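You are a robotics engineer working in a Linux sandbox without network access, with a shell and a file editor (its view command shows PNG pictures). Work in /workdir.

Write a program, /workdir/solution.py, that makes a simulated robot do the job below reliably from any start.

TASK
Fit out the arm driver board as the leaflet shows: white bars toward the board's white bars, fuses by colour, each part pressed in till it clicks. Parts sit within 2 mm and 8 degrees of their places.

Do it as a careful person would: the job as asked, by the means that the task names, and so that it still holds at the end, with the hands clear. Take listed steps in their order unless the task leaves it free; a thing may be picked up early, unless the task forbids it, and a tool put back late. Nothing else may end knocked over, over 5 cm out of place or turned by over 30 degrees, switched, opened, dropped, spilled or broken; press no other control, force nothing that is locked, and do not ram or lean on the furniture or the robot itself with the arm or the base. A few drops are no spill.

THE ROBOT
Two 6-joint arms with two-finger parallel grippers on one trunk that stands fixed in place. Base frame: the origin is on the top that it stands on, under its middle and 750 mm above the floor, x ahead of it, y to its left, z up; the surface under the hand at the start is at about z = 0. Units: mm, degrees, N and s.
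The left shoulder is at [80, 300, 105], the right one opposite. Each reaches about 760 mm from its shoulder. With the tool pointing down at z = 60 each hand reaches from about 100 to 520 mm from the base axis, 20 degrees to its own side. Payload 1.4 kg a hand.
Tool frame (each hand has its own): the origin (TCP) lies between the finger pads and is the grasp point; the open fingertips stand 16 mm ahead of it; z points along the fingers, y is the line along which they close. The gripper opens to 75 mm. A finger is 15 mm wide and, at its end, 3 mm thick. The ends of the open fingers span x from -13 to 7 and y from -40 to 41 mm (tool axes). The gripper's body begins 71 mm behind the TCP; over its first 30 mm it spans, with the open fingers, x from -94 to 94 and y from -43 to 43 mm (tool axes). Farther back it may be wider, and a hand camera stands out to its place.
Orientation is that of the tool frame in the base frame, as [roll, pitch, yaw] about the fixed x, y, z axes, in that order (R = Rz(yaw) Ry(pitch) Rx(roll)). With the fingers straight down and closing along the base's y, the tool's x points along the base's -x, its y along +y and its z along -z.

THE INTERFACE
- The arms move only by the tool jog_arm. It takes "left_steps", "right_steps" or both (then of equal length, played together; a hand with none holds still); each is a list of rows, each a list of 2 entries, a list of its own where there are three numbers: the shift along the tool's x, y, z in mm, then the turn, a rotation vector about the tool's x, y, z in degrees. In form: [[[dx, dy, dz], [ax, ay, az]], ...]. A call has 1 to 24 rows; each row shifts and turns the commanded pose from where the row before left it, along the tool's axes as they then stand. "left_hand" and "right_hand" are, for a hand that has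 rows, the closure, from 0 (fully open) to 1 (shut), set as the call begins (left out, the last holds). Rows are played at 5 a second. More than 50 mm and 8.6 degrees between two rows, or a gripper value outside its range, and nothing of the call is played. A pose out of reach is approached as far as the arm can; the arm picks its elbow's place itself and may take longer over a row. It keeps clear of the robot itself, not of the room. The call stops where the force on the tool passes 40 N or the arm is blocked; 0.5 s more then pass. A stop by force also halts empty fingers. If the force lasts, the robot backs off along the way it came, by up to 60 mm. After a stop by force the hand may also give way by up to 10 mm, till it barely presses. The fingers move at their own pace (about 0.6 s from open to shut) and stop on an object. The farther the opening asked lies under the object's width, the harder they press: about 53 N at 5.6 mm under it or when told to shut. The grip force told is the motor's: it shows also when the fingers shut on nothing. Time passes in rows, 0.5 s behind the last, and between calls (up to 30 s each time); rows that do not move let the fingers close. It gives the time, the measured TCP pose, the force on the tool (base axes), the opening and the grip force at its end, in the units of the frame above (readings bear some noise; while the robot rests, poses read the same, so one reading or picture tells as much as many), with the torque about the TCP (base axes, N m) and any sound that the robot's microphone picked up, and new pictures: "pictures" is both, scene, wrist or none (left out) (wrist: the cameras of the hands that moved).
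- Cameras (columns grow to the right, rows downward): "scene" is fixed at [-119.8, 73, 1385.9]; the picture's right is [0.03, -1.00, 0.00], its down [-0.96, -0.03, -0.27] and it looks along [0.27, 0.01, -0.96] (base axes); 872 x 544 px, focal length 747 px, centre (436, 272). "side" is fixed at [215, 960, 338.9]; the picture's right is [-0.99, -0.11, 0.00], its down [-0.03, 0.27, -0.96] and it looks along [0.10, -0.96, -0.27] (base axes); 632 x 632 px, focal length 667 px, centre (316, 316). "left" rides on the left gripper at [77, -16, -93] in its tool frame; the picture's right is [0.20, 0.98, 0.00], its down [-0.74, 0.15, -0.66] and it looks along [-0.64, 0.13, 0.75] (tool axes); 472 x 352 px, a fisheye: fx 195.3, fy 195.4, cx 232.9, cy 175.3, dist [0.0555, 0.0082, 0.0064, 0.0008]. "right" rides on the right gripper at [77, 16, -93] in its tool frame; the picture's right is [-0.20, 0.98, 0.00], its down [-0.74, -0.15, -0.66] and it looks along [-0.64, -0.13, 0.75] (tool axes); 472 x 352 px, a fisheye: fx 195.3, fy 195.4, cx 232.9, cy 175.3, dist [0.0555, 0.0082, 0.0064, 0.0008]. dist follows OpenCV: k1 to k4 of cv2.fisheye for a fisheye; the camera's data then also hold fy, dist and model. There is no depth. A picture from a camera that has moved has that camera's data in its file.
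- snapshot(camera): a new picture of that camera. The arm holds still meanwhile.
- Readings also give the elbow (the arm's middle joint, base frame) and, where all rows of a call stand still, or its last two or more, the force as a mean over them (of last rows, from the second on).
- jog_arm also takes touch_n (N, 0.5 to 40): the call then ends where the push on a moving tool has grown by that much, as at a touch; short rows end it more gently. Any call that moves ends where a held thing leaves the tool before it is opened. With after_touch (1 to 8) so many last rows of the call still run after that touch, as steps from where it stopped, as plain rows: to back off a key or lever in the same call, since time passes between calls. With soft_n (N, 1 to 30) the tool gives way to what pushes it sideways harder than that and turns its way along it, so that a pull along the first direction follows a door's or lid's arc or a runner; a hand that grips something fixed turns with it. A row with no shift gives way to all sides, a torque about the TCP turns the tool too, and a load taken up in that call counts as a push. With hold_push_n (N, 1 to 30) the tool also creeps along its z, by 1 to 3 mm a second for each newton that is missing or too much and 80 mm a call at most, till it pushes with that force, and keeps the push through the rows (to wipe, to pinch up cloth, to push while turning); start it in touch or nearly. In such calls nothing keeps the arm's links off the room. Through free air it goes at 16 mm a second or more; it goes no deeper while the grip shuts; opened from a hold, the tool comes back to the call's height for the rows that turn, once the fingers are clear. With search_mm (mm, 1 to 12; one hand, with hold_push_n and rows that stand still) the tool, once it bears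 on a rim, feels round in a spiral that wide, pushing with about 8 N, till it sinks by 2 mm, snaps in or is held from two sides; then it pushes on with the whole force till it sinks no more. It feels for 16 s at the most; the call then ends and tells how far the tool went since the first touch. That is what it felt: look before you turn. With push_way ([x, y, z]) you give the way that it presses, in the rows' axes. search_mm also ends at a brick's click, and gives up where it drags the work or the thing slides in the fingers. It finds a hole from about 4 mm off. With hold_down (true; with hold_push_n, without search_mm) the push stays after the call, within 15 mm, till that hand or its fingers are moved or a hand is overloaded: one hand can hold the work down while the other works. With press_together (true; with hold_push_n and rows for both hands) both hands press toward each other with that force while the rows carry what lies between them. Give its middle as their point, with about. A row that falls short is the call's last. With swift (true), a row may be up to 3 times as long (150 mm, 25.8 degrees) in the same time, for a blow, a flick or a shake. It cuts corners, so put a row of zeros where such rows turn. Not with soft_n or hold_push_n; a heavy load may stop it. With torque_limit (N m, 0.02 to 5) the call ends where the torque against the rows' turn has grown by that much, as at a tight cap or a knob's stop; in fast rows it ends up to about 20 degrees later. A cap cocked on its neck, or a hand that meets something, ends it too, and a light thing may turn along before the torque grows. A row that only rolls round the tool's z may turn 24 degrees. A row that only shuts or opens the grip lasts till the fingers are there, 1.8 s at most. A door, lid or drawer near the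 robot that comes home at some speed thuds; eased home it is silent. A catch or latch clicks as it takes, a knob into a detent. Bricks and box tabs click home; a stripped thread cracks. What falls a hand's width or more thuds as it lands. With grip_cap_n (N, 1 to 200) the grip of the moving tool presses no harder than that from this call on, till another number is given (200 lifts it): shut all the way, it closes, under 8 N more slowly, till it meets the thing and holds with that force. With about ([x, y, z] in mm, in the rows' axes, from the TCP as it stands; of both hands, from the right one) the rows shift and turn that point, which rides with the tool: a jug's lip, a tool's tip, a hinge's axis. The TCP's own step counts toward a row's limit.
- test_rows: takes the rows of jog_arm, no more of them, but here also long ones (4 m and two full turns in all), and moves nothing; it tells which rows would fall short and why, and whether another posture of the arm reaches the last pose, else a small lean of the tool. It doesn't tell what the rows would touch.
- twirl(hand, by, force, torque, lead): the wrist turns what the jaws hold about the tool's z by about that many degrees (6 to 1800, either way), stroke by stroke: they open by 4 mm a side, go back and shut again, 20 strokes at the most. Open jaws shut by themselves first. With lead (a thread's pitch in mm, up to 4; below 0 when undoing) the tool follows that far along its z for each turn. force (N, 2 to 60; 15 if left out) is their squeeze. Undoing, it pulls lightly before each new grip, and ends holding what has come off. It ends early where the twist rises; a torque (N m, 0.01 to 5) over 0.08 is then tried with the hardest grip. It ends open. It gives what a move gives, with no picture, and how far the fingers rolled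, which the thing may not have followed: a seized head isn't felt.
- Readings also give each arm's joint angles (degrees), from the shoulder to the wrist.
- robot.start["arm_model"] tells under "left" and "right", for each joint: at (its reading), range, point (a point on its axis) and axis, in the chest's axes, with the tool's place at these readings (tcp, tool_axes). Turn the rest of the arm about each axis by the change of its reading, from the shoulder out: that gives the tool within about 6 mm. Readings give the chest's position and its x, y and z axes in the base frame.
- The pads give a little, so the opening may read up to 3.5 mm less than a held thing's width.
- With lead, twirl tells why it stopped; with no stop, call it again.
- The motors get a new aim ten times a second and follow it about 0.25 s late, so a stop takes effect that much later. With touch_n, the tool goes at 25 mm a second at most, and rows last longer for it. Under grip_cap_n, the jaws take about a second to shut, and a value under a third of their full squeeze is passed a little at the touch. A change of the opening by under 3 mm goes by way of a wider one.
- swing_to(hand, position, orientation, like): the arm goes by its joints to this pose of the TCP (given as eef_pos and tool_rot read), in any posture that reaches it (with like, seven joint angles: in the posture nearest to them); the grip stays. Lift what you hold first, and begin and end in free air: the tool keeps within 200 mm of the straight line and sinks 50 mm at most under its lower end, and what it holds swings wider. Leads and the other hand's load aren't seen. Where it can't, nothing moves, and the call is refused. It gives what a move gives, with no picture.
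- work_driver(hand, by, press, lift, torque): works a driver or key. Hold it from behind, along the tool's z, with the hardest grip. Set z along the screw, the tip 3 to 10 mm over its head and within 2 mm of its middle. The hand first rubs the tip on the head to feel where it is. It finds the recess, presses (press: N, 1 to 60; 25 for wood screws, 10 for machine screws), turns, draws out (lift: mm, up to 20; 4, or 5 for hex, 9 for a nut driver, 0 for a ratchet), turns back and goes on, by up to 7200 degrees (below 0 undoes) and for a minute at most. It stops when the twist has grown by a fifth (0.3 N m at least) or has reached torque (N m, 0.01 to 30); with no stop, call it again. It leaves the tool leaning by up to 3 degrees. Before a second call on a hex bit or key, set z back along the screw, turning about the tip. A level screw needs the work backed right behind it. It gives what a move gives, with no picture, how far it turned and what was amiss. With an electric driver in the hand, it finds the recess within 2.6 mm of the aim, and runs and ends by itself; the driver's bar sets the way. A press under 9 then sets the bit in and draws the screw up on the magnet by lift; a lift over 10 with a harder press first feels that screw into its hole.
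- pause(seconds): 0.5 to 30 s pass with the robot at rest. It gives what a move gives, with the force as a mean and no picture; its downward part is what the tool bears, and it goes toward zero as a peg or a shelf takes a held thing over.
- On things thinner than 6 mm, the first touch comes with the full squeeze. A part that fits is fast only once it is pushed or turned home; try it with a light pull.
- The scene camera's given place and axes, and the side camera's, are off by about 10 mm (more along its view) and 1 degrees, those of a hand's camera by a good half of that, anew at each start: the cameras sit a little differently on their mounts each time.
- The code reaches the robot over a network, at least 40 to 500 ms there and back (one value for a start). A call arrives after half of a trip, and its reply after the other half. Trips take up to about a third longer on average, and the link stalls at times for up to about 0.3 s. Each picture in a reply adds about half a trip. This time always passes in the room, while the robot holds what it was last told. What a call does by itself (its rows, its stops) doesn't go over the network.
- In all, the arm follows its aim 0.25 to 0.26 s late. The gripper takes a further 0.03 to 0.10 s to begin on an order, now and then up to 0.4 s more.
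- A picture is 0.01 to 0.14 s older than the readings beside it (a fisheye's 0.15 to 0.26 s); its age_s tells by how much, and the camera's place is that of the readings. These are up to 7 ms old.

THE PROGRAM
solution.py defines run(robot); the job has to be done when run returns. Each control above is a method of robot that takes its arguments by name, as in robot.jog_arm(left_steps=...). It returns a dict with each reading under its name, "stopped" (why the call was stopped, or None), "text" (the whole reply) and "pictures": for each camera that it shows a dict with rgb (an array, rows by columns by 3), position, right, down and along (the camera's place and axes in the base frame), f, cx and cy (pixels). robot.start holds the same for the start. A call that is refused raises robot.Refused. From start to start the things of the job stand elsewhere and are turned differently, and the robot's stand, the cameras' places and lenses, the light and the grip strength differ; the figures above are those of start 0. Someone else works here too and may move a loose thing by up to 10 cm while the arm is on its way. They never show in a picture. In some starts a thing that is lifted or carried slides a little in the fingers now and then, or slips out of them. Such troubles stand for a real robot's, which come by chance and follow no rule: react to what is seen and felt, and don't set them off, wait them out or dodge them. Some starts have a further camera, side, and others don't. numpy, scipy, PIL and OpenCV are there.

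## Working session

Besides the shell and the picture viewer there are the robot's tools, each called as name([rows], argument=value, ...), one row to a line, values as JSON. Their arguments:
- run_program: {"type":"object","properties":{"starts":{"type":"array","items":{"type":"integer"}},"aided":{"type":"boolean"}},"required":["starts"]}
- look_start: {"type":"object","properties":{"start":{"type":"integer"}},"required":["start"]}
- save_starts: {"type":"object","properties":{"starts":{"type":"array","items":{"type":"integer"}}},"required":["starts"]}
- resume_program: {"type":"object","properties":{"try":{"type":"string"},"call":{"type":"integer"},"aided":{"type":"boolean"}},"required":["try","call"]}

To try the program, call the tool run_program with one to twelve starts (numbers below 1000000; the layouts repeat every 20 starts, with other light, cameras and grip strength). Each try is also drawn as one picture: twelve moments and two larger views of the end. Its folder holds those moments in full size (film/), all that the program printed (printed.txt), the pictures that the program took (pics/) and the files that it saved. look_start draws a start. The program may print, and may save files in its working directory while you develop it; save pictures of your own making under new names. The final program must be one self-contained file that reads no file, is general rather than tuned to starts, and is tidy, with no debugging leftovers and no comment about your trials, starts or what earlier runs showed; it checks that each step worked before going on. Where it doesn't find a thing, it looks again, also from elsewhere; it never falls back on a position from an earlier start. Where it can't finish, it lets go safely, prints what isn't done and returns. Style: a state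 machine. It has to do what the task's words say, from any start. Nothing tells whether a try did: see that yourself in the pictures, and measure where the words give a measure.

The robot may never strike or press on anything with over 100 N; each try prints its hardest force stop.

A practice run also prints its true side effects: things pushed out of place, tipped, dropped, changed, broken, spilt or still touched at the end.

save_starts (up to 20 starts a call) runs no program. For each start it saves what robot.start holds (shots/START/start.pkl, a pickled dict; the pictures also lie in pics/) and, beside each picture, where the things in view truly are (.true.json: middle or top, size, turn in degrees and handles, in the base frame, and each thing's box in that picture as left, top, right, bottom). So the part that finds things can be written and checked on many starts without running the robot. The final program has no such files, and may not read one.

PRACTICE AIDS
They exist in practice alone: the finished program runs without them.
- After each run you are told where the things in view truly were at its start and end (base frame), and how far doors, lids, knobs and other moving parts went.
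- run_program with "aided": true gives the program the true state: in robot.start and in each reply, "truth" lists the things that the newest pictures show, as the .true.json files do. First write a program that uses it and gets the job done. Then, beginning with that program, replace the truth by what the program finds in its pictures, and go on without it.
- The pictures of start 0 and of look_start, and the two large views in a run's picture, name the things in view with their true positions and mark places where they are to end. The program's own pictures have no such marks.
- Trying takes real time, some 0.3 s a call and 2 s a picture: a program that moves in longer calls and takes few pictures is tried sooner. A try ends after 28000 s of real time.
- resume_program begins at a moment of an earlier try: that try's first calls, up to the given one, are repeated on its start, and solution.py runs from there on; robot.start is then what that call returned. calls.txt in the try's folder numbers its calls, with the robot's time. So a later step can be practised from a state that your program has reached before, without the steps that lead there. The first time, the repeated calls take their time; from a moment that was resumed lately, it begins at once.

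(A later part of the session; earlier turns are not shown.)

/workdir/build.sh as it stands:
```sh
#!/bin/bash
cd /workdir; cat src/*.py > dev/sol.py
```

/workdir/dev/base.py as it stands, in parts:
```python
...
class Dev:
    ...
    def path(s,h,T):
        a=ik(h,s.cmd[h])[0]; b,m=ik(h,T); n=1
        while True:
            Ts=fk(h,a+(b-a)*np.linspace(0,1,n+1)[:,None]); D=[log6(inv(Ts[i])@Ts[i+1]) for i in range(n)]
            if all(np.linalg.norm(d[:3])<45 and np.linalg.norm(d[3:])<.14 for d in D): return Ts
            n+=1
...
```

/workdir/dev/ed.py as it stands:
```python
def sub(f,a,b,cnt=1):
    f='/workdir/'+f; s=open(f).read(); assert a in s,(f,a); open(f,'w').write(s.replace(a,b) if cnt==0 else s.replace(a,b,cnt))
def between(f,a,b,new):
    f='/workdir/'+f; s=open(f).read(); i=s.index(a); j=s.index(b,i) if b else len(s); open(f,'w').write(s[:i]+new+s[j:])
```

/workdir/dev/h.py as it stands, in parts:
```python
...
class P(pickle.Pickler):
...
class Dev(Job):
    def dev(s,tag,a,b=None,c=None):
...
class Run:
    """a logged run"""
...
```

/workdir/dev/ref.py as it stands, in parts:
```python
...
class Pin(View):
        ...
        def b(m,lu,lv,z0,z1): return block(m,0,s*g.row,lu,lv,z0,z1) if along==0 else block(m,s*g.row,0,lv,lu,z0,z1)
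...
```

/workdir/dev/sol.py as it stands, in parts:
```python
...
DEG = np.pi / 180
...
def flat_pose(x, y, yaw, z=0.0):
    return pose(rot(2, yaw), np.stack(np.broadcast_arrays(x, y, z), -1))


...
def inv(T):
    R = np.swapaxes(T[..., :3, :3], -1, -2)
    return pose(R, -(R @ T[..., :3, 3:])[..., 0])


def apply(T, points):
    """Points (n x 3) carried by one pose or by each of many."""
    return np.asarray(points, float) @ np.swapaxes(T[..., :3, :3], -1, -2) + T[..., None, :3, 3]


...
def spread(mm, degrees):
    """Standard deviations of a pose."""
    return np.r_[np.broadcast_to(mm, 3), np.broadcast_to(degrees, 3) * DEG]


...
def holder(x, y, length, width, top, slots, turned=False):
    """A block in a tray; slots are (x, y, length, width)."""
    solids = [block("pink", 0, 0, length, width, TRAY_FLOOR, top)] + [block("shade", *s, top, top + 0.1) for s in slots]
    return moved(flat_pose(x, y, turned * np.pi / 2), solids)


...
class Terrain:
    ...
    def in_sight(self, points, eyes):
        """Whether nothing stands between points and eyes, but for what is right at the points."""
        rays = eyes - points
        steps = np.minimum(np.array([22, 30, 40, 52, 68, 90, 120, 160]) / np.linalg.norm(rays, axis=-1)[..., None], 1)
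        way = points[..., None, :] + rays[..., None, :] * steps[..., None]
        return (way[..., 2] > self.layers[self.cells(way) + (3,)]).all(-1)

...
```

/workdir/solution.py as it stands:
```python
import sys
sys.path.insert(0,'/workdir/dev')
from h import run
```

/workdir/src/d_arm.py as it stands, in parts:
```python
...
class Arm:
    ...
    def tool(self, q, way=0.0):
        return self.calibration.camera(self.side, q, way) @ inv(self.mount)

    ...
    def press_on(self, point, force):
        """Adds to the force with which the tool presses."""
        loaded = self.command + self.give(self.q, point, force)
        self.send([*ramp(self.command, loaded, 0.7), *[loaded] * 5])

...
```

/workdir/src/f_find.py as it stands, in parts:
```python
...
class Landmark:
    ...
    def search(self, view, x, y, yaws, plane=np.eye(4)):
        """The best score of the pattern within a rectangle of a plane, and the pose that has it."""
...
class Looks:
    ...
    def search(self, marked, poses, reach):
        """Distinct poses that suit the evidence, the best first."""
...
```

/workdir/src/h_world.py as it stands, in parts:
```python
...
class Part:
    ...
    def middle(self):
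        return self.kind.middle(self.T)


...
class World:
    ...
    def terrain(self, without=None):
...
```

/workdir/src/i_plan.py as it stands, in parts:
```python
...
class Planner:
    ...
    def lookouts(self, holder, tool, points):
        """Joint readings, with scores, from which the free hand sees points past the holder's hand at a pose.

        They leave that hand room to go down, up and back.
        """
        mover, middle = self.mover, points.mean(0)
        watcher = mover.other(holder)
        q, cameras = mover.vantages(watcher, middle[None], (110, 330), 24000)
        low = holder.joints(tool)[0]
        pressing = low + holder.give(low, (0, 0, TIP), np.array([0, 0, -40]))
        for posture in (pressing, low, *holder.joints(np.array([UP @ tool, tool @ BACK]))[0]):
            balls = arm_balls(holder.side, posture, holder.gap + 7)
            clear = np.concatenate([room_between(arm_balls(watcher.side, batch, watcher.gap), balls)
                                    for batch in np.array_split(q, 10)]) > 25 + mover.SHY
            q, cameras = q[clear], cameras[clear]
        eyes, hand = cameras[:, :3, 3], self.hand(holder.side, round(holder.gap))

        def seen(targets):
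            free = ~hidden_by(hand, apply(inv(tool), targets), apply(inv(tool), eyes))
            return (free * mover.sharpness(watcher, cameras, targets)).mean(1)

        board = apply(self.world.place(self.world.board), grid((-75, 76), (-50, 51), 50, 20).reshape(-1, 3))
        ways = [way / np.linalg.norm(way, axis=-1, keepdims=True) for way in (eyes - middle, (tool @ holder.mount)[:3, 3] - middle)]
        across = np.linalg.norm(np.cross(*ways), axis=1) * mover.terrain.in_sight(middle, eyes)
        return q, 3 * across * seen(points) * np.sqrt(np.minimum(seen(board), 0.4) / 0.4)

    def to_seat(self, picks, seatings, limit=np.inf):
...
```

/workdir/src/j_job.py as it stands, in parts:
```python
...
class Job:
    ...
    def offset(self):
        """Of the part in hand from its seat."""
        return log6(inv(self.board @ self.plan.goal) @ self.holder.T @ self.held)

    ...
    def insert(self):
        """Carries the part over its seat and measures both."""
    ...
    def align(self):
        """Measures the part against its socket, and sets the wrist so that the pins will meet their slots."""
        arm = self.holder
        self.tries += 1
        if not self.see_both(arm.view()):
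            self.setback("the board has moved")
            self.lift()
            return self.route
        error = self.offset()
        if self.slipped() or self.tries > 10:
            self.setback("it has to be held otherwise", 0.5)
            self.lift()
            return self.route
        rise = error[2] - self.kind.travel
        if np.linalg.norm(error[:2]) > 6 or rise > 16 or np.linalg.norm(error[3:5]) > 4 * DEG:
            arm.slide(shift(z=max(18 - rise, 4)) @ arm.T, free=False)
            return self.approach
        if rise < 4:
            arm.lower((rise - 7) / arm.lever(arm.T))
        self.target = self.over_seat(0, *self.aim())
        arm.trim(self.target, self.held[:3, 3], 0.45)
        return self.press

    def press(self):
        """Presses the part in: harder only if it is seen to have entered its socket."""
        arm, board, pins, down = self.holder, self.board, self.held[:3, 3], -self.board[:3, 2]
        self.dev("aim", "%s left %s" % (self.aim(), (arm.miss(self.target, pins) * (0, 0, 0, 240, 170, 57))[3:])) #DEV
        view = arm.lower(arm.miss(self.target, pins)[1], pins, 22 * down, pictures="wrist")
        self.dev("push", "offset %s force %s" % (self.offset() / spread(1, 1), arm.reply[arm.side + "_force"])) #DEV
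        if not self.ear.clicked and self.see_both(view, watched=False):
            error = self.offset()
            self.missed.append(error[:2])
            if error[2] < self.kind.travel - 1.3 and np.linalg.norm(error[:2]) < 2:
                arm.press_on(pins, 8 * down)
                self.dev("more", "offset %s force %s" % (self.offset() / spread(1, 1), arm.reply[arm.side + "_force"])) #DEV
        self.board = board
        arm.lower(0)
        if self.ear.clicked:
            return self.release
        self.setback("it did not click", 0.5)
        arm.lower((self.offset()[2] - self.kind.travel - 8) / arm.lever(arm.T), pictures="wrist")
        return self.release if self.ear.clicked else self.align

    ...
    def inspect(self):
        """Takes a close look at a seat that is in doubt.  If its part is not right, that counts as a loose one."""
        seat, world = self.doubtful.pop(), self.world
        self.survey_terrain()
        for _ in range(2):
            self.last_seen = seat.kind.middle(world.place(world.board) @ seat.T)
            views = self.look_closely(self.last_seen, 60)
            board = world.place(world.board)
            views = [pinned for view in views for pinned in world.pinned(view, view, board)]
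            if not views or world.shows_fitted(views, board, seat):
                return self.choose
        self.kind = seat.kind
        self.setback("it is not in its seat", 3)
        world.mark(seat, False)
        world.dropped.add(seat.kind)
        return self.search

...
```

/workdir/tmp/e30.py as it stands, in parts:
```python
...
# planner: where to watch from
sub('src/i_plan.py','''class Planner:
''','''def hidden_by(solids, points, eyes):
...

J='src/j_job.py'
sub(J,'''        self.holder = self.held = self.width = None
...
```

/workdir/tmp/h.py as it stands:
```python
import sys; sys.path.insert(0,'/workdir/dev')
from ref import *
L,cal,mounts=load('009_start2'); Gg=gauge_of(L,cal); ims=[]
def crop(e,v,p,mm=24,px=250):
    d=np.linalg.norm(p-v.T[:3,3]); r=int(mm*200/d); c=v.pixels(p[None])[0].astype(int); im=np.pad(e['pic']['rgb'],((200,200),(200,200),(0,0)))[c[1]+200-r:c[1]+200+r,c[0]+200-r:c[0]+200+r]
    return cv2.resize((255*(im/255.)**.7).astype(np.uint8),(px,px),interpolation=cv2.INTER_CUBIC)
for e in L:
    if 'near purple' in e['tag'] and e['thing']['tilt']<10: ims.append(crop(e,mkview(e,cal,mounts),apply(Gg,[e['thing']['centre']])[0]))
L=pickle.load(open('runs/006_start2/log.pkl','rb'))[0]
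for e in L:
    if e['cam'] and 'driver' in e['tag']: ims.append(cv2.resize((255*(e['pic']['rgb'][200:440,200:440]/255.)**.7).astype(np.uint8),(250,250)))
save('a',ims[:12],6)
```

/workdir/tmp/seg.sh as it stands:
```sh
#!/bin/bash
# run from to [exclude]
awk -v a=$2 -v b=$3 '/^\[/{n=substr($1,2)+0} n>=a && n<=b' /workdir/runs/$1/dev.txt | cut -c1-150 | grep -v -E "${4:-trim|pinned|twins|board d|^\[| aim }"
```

View /workdir/tmp/s.png

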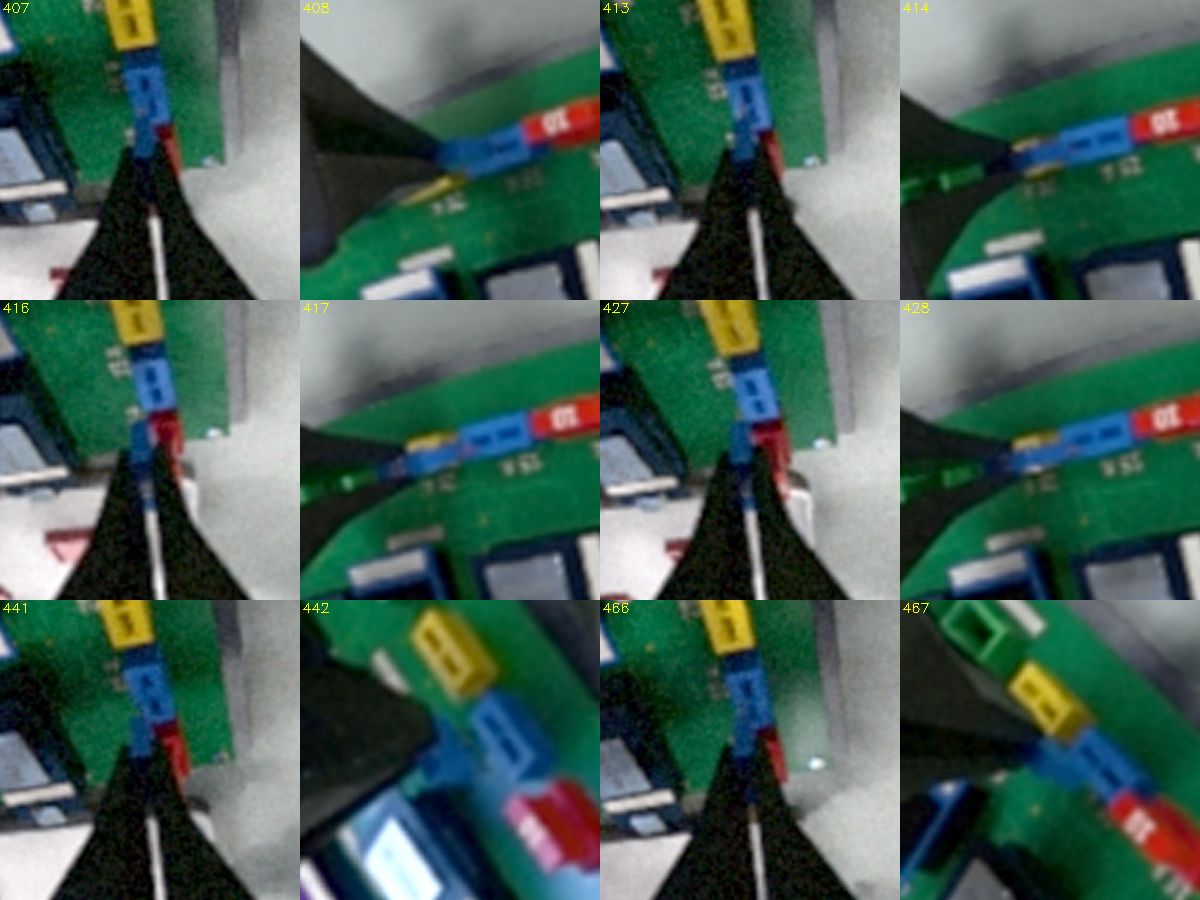

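```bash
cd /workdir; export OMP_NUM_THREADS=1; cat > tmp/c3.py <<'E'
import sys; sys.path.insert(0,'dev')
from h import *
import re
rows=[]
for d in sorted(glob.glob('runs/02[34]_start*')):
    r=Run(d[5:]); txt=open(d+'/dev.txt').read()
    for m in re.finditer(r'\] align (.*)\n((?:   .*\n)*)\[\d+ .*\] press .*\n((?:   .*\n)*)',txt):
        o=re.search(r'(\d+) offset \[(.*)\]',m[2]); n=int(o[1]); kind=KINDS[m[1]]
        if n not in r.VN or n-1 not in r.VN or r.VN[n]['side']==r.VN[n-1]['side']: continue
        f=[f for f in r.F if f[0]==n and f[1]=='held'][0]; b=[f for f in r.F if f[0]==n-1 and f[1]=='board']
        if not b: continue
        B=b[0][3]; est=apply(inv(B),[kind.middle(f[3])])[0]
        tb=[t for k in (n,n-1) for t in r.VN[k]['truth'] if 'board' in t['name'] and 'yaw' in t]
        tp=[t for k in (n,n-1) for t in r.VN[k]['truth'] if m[1] in t['name'] and 'tray' not in t['name'] and 'board' not in t['name'] and 'centre' in t]
        if not tb or not tp: continue
        TB=flat_pose(*tb[0]['centre'][:2],tb[0]['yaw']*DEG); P=apply(inv(TB),[t['centre'] for t in tp]); p=P[np.linalg.norm(P-est,axis=1).argmin()]
        way=r.VN[n]['T'][:3,3]-f[3][:3,3]; dist=np.linalg.norm(way); way/=dist
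        rows.append((m[1].split()[-1],abs(way@r.VN[n-1]['tool'][:3,1]),dist,*(est-p),'snap' in m[3]))
for k in sorted({x[0] for x in rows}):
    a=np.array([x[1:] for x in rows if x[0]==k],float)
    for lo,hi in ((0,.2),(.2,.4),(.4,.6),(.6,1)):
        s=a[(a[:,0]>=lo)&(a[:,0]<hi)]
        if len(s): print(k.ljust(9),lo,hi,len(s),'dist %.0f'%s[:,1].mean(),'mean',s[:,2:5].mean(0),'rms',np.sqrt((s[:,2:5]**2).mean(0)),'click %.2f'%s[:,5].mean())
E
python3 tmp/c3.py
```

```text
display   0 0.2 9 dist 241 mean [ 0.12  0.   -0.42] rms [0.83 0.76 0.78] click 0.78
display   0.2 0.4 1 dist 251 mean [-0.26 -0.24 -0.89] rms [0.26 0.24 0.89] click 1.00
display   0.4 0.6 3 dist 289 mean [-0.09  0.44 -0.25] rms [0.64 0.9  0.47] click 1.00
display   0.6 1 9 dist 248 mean [-0.47 -0.09 -0.58] rms [0.81 0.86 0.77] click 0.89
driver    0 0.2 9 dist 281 mean [-0.11 -0.42 -0.18] rms [0.36 0.76 0.44] click 0.78
driver    0.2 0.4 15 dist 246 mean [-0.29  0.07 -0.38] rms [0.76 0.69 0.64] click 0.73
driver    0.4 0.6 25 dist 228 mean [-0.16 -0.05 -0.32] rms [0.62 0.51 0.88] click 0.72
driver    0.6 1 54 dist 261 mean [-0.02  0.1  -0.53] rms [0.78 0.66 0.96] click 0.70
fuse      0 0.2 35 dist 238 mean [-0.84 -0.13 -0.89] rms [1.73 0.54 1.68] click 0.60
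fuse      0.2 0.4 5 dist 218 mean [-0.09  0.61 -1.27] rms [0.77 0.77 2.06] click 0.60
fuse      0.4 0.6 12 dist 243 mean [ 0.23  0.31 -0.43] rms [0.77 0.85 1.17] click 0.92
fuse      0.6 1 23 dist 234 mean [ 0.1   0.08 -0.25] rms [0.53 0.87 0.81] click 0.96
plug      0 0.2 10 dist 260 mean [ 0.51 -0.26  0.07] rms [1.18 0.48 0.87] click 1.00
plug      0.2 0.4 5 dist 279 mean [-0.11 -0.28  0.56] rms [0.46 0.65 0.93] click 1.00
plug      0.4 0.6 11 dist 223 mean [ 0.13 -0.26  0.69] rms [0.85 0.64 1.09] click 0.91
plug      0.6 1 15 dist 259 mean [-0.13  0.12 -0.17] rms [0.74 0.7  0.73] click 0.87
processor 0 0.2 2 dist 242 mean [-0.44 -0.02  0.15] rms [0.48 0.15 0.18] click 1.00
processor 0.2 0.4 7 dist 271 mean [-0.39  0.25  0.55] rms [1.07 0.59 0.72] click 0.71
processor 0.4 0.6 5 dist 297 mean [-0.39  0.56 -0.26] rms [0.87 1.04 0.49] click 0.60
processor 0.6 1 11 dist 272 mean [-0.6   0.24  0.73] rms [0.88 0.63 1.03] click 0.82
relay     0 0.2 27 dist 262 mean [-0.5  -0.21 -0.44] rms [0.91 0.74 0.78] click 0.56
relay     0.2 0.4 11 dist 240 mean [-0.08 -0.32  0.05] rms [0.4  0.49 0.41] click 0.82
relay     0.4 0.6 6 dist 228 mean [-0.86  0.56  0.54] rms [1.16 0.76 0.8 ] click 0.67
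relay     0.6 1 14 dist 247 mean [0.19 0.09 0.03] rms [0.86 0.42 0.62] click 0.64
```

```bash
cd /workdir; PYTHONPATH=dev python3 - <<'E'
from ed import *
P='src/i_plan.py'; J='src/j_job.py'
sub(P,'''        ways = [way / np.linalg.norm(way, axis=-1, keepdims=True) for way in (eyes - middle, (tool @ holder.mount)[:3, 3] - middle)]
        across = np.linalg.norm(np.cross(*ways), axis=1) * mover.terrain.in_sight(middle, eyes)
        return q, 3 * across * seen(points) * np.sqrt(np.minimum(seen(board), 0.4) / 0.4)
''','''        ways, own = (way / np.linalg.norm(way, axis=-1, keepdims=True)
                     for way in (eyes - middle, (tool @ holder.mount)[:3, 3] - middle))
        across = np.linalg.norm(np.cross(ways, own), axis=1) * mover.terrain.in_sight(middle, eyes)
        broadside = np.minimum(abs(ways @ tool[:3, 1]) + holder.gap / 25, 1)
        return q, 3 * across * broadside * seen(points) * np.sqrt(np.minimum(seen(board), 0.4) / 0.4)
''')
sub(P,'They leave that hand room to go down, up and back.','They leave that hand room to go down, up and back.  A thin part is best seen from its broad side.')
sub(J,'''            if error[2] < self.kind.travel - 1.3 and np.linalg.norm(error[:2]) < 2:
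                arm.press_on(pins, 8 * down)
                self.dev("more", "offset %s force %s" % (self.offset() / spread(1, 1), arm.reply[arm.side + "_force"])) #DEV
''','''            for _ in range(2):
                if not self.ear.clicked and error[2] < self.kind.travel - 1.3 and np.linalg.norm(error[:2]) < 2:
                    arm.press_on(pins, 8 * down)
                    self.dev("more", "offset %s force %s" % (self.offset() / spread(1, 1), arm.reply[arm.side + "_force"])) #DEV
''')
sub(J,'or rise > 16 or','or not -1 < rise < 16 or')
E
tmp/seg.sh 024_start43 232 400 'trim|pinned|twins|board d| aim |^\[.*(decide|route|hover|choose|recover|align|approach|post_w|insert|press|locate)' | cut -c1-170 | head -90
```

```text
   plan 10.1 down[235. -34.] | r w18 g5 c2.4 p[ 0. 14. 13.] z[ 0. -1.  0.] | r w18 g12 c0.4 p[ 0. 14. 13.] z[ 0. -1.  0.]
   234 hover d[-1.11 -0.77 -1.08  0.38 -0.65 -0.53] ag 0.81 ex 347 sup 0.75 merit 595
[234 772s cpu 168 real 1694,320M] pick red fuse
   245 at d[ 1.23  0.47 -6.08  0.29  0.48 -0.16]
   ** 245 the fingers did not get to their place
   measure red fuse [ 328.69 -463.23    5.95] sup 0.54 merit 436 col 0.03 tilt 97 rivals 3
   measure red fuse [ 334.55 -459.54    5.26] sup 0.52 merit 294 col 0.09 tilt 94 rivals 1
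   ** 250 it is not where it was
[250 804s cpu 170 real 1759,320M] search red fuse
     plug [ 166.83 -254.65   14.24] 203
     blue fuse [ 155.23 -369.44    1.53] 174
     plug [ 273.62 -195.44   25.7 ] 142
     relay [ 325.22 -358.42   19.83] 400
     yellow fuse [ 219.71 -459.24    5.31] 281
     relay [ 305.61 -471.39   20.99] 220
     red fuse [ 329.14 -462.48    3.51] 111
   measure red fuse [ 327.44 -463.57    4.37] sup 0.84 merit 857 col 0.44 tilt 88 rivals 0
   measure yellow fuse [ 217.99 -460.04    5.87] sup 0.67 merit 670 col 0.49 tilt 89 rivals 0
   measure relay [ 305.28 -471.23   20.78] sup 0.58 merit 1190 col 0.59 tilt 1 rivals 0
   plan 10.5 down[203. -18.] | r w18 g8 c2.8 p[ 0. 14. 13.] z[ 0. -1.  0.] | r w18 g12 c0.4 p[ 0. 14. 13.] z[ 0. -1.  0.]
   258 hover d[-1.29 -0.75 -1.11  0.55  0.84  0.23] ag 0.81 ex 358 sup 0.66 merit 533
[258 858s cpu 192 real 1851,320M] pick red fuse
   269 at d[ 2.27 -0.41 -6.87  0.24  0.78  0.17]
   ** 269 the fingers did not get to their place
   measure red fuse [ 329.12 -462.93    4.99] sup 0.50 merit 457 col 0.02 tilt 83 rivals 0
   measure red fuse [ 328.77 -463.27    6.1 ] sup 0.43 merit 276 col 0.09 tilt 96 rivals 1
   ** 274 it is not where it was
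[274 890s cpu 194 real 1914,320M] search red fuse
     plug [ 166.83 -254.65   14.24] 203
     blue fuse [ 155.23 -369.44    1.53] 174
     plug [ 273.39 -195.08   25.7 ] 142
     relay [ 326.3  -358.26   20.51] 344
     yellow fuse [ 220.97 -459.76    7.16] 262
     relay [ 306.21 -471.54   22.92] 204
     red fuse [ 329.88 -463.2     4.77] 55
   measure red fuse [ 328.23 -466.75    5.09] sup 0.76 merit 622 col 0.39 tilt 90 rivals 0
   measure relay [ 326.12 -358.51   21.29] sup 0.60 merit 1043 col 0.29 tilt 1 rivals 0
   measure yellow fuse [ 215.86 -464.99    4.17] sup 0.71 merit 718 col 0.46 tilt 91 rivals 0
   measure relay [ 306.01 -472.45   20.85] sup 0.58 merit 868 col 0.48 tilt 3 rivals 0
   plan 10.6 down[197. -35.] | r w18 g5 c2.7 p[  0. -14.  16.] z[ 0.   1.  -0.3] | r w18 g12 c0.6 p[  0. -14.  16.] z[ 0.   1.  -0.3]
   281 hover d[-0.4  -0.09 -0.1  -0.5  -0.82 -0.55] ag 0.75 ex 568 sup 0.82 merit 1035
[281 940s cpu 216 real 2000,321M] pick red fuse
   292 at d[ 1.81  1.04 -3.3   0.34 -0.54  0.19]
   293 grip gap 17.6 of 18.4
   294 held d[ 0.38  1.22  0.5  -0.41 -0.39  0.6 ] ag 0.68 ex 94 sup 0.68 merit 452 | slid d[-0.14 -0.44 -0.44  1.85  0.44 -0.36] ex 106
   plan 7.4 down[193.  54.] | r w18 g0 c0.0 p[ -0. -19.  15.] z[ 0.   1.  -0.2] | r w18 g12 c0.1 p[ -0. -19.  15.] z[ 0.   1.  -0.2]
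[294 962s cpu 225 real 2051,321M] set_down red fuse
   ! 295 stopped in row 7 (right hand) : the held thing left the tool; the commanded pose is now the measured one
   ! 295 stopped stopped in row 7 (right hand): the held thing left the tool; the commanded pose is now the measured one
   ** 295 set_down: stopped in row 7 (right hand): the held thing left the tool; the commanded pose is now the measured one
[296 975s cpu 225 real 2071,321M] lose red fuse
   ** 296 it slipped out of the fingers
[296 975s cpu 225 real 2071,321M] search red fuse
     plug [ 166.83 -254.65   14.24] 203
     blue fuse [ 155.23 -369.44    1.53] 174
     plug [ 273.09 -195.95   25.7 ] 142
     yellow fuse [ 220.52 -461.22    6.9 ] 262
     relay [ 306.85 -472.23   22.07] 447
     relay [ 326.01 -359.49   19.72] 146
     red fuse [ 460.73 -345.52    5.93] 93
   measure red fuse [ 461.87 -346.82    4.43] sup 0.78 merit 874 col 0.34 tilt 87 rivals 0
   plan 6.4 hand[290.  88. 207.] | r w18 g12 c1.5 p[ 0. 14.  8.] z[ 0. -1.  0.] | l w4 g7 c0.7 p[-4.  0. 27.] z[ 0.3  0.  -1. ]
   305 hover d[-0.87 -2.11 -1.54  0.61 -0.04 -1.25] ag 0.82 ex 501 sup 0.85 merit 997
[305 1018s cpu 236 real 2146,321M] pick red fuse
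   308 at d[-1.45  0.48 -1.18 -0.14 -0.12 -0.11]
   309 grip gap 17.2 of 18.4
   310 held d[ 0.42  0.96 -0.23  2.6   0.06  0.41] ag 0.41 ex 192 sup 0.56 merit 414 | slid d[-0.13  0.26  0.17 -0.04  0.17 -0.32] ex 200
   plan 4.0 hand[167.  82. 147.] | r w18 g0 c0.0 p[-0. 14.  6.] z[-0. -1.  0.] | l w4 g7 c0.7 p[-4.  0. 27.] z[ 0.3  0.  -1. ]
[310 1028s cpu 237 real 2164,321M] hand_over red fuse
   311 held d[-0.16 -1.46 -0.22 -3.17  0.71 -0.54] ag 0.60 ex 498 sup 0.68 merit 812
   313 offered d[ 0.89  1.04  2.29 -0.53 -0.44 -0.62] ag 0.69 ex 284 sup 0.55 merit 437
   314 offered d[ 0.2   0.57  0.46  0.25 -1.8   0.7 ] ag 0.65 ex 231 sup 0.54 merit 369
   319 at d[ 0.38 -1.37 -0.77  1.09  2.55  1.18]
   320 grip gap 4.4 of 4.5
   323 held d[ 0.67  0.28  1.25 -1.35  2.24  0.82] ag 0.76 ex 211 sup 0.67 merit 401
   plan 0.4 seat[-72. -48.] | l w4 g0 c0.0 p[-6. -1. 26.] z[ 0.3  0.  -1. ] | l w4 g7 c0.4 p[-6. -1. 26.] z[ 0.3  0.  -1. ]
   325 held d[ 0.26 -0.1   0.35 -0.17 -1.47  0.13] ag 0.48 ex 242 sup 0.26 merit 200 | slid d[-0.55 -0.12  1.08 -0.18 -1.52  0.28] ex 255
   326 lookout 216, best 1.35, at [177.44 -76.1  192.51]
   328 held d[-0.96 -0.24  0.05 -0.04  1.67 -0.87] ag 0.57 ex 241 sup 0.40 merit 277
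   328 offset [-0.11 -2.4  13.59 -0.97  0.96 -0.35]
   ! 331 heard : snap
   331 push offset [-2.69 -0.95 -3.96  0.56  2.49 -0.28] force [-1.2, 1.5, 20.6]
[332 1090s cpu 241 real 2309,321M] release red fuse
   335 seated d[ 0.74 -0.58 -0.33 -1.75 -0.38 -0.  ] ag 0.40 ex 210 sup 0.52 merit 312
      reverse merit 312 filled 216
   measure blue fuse [ 156.78 -371.11    2.22] sup 0.70 merit 863 col 0.39 tilt 86 rivals 0
   plan 9.1 down[231.  59.] | r w18 g12 c1.0 p[ 0. 13. 14.] z[ 0.  -0.9 -0.5] | r w18 g12 c0.9 p[ 0. 13. 14.] z[ 0.  -0.9 -0.5]
   339 hover d[ 0.23 -0.99  0.92 -1.66 -0.66 -0.02] ag 0.89 ex 354 sup 0.88 merit 865
[339 1124s cpu 251 real 2365,322M] pick blue fuse
   342 at d[-2.98  0.25 -2.45  0.03 -0.5   0.22]
```

```bash
cd /workdir; export OMP_NUM_THREADS=1 OPENBLAS_NUM_THREADS=1; ./build.sh; python3 fin.py; wc -l dev/final.py; cat fin.py; ls runs | tail -15
```

```text
undefined set()
unused {'_', '__init__'}
no such attribute set()
2797 lines; long [1008, 2108, 2122]
2797 dev/final.py
"""makes the self-contained solution from src/"""
import glob,re,ast,builtins,sys
text=''.join(open(f).read().rstrip('\n')+'\n' for f in sorted(glob.glob('/workdir/src/*.py')))
text=''.join(l for l in text.splitlines(True) if not l.rstrip().endswith('#DEV'))
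text=re.sub(r'\n+(# -{10,} [^\n]*\n)\n*',r'\n\n\n\1\n',text)
assert 'dprint' not in text and '.dev(' not in text
tree=ast.parse(text)
bound=set(dir(builtins))
for n in ast.walk(tree):
    if isinstance(n,(ast.FunctionDef,ast.ClassDef)): bound.add(n.name)
    elif isinstance(n,ast.Name) and not isinstance(n.ctx,ast.Load): bound.add(n.id)
    elif isinstance(n,ast.arg): bound.add(n.arg)
    elif isinstance(n,ast.alias): bound.add((n.asname or n.name).split('.')[0])
    elif isinstance(n,ast.ExceptHandler) and n.name: bound.add(n.name)
loads={n.id for n in ast.walk(tree) if isinstance(n,ast.Name) and isinstance(n.ctx,ast.Load)}
attrs={n.attr for n in ast.walk(tree) if isinstance(n,ast.Attribute) and isinstance(n.ctx,ast.Load)}
print('undefined',loads-bound)
defs={n.name for n in ast.walk(tree) if isinstance(n,(ast.FunctionDef,ast.ClassDef))}
stores={n.id for n in ast.walk(tree) if isinstance(n,ast.Name) and isinstance(n.ctx,ast.Store)}|{n.attr for n in ast.walk(tree) if isinstance(n,ast.Attribute) and isinstance(n.ctx,ast.Store)}
print('unused',(defs|stores)-loads-attrs)
selfs={n.attr for n in ast.walk(tree) if isinstance(n,ast.Attribute) and isinstance(n.ctx,ast.Load) and isinstance(n.value,ast.Name) and n.value.id=='self'}
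print('no such attribute',selfs-defs-stores)
print(len(text.splitlines()),'lines; long',[i+1 for i,l in enumerate(text.splitlines()) if len(l)>130])
open('/workdir/dev/final.py','w').write(text)
if sys.argv[1:]: open('/workdir/solution.py','w').write(text)
023_start29
023_start32
023_start33
023_start35
023_start37
024_start41
024_start43
024_start45
024_start48
024_start50
024_start51
024_start54
024_start56
024_start58
024_start59
```

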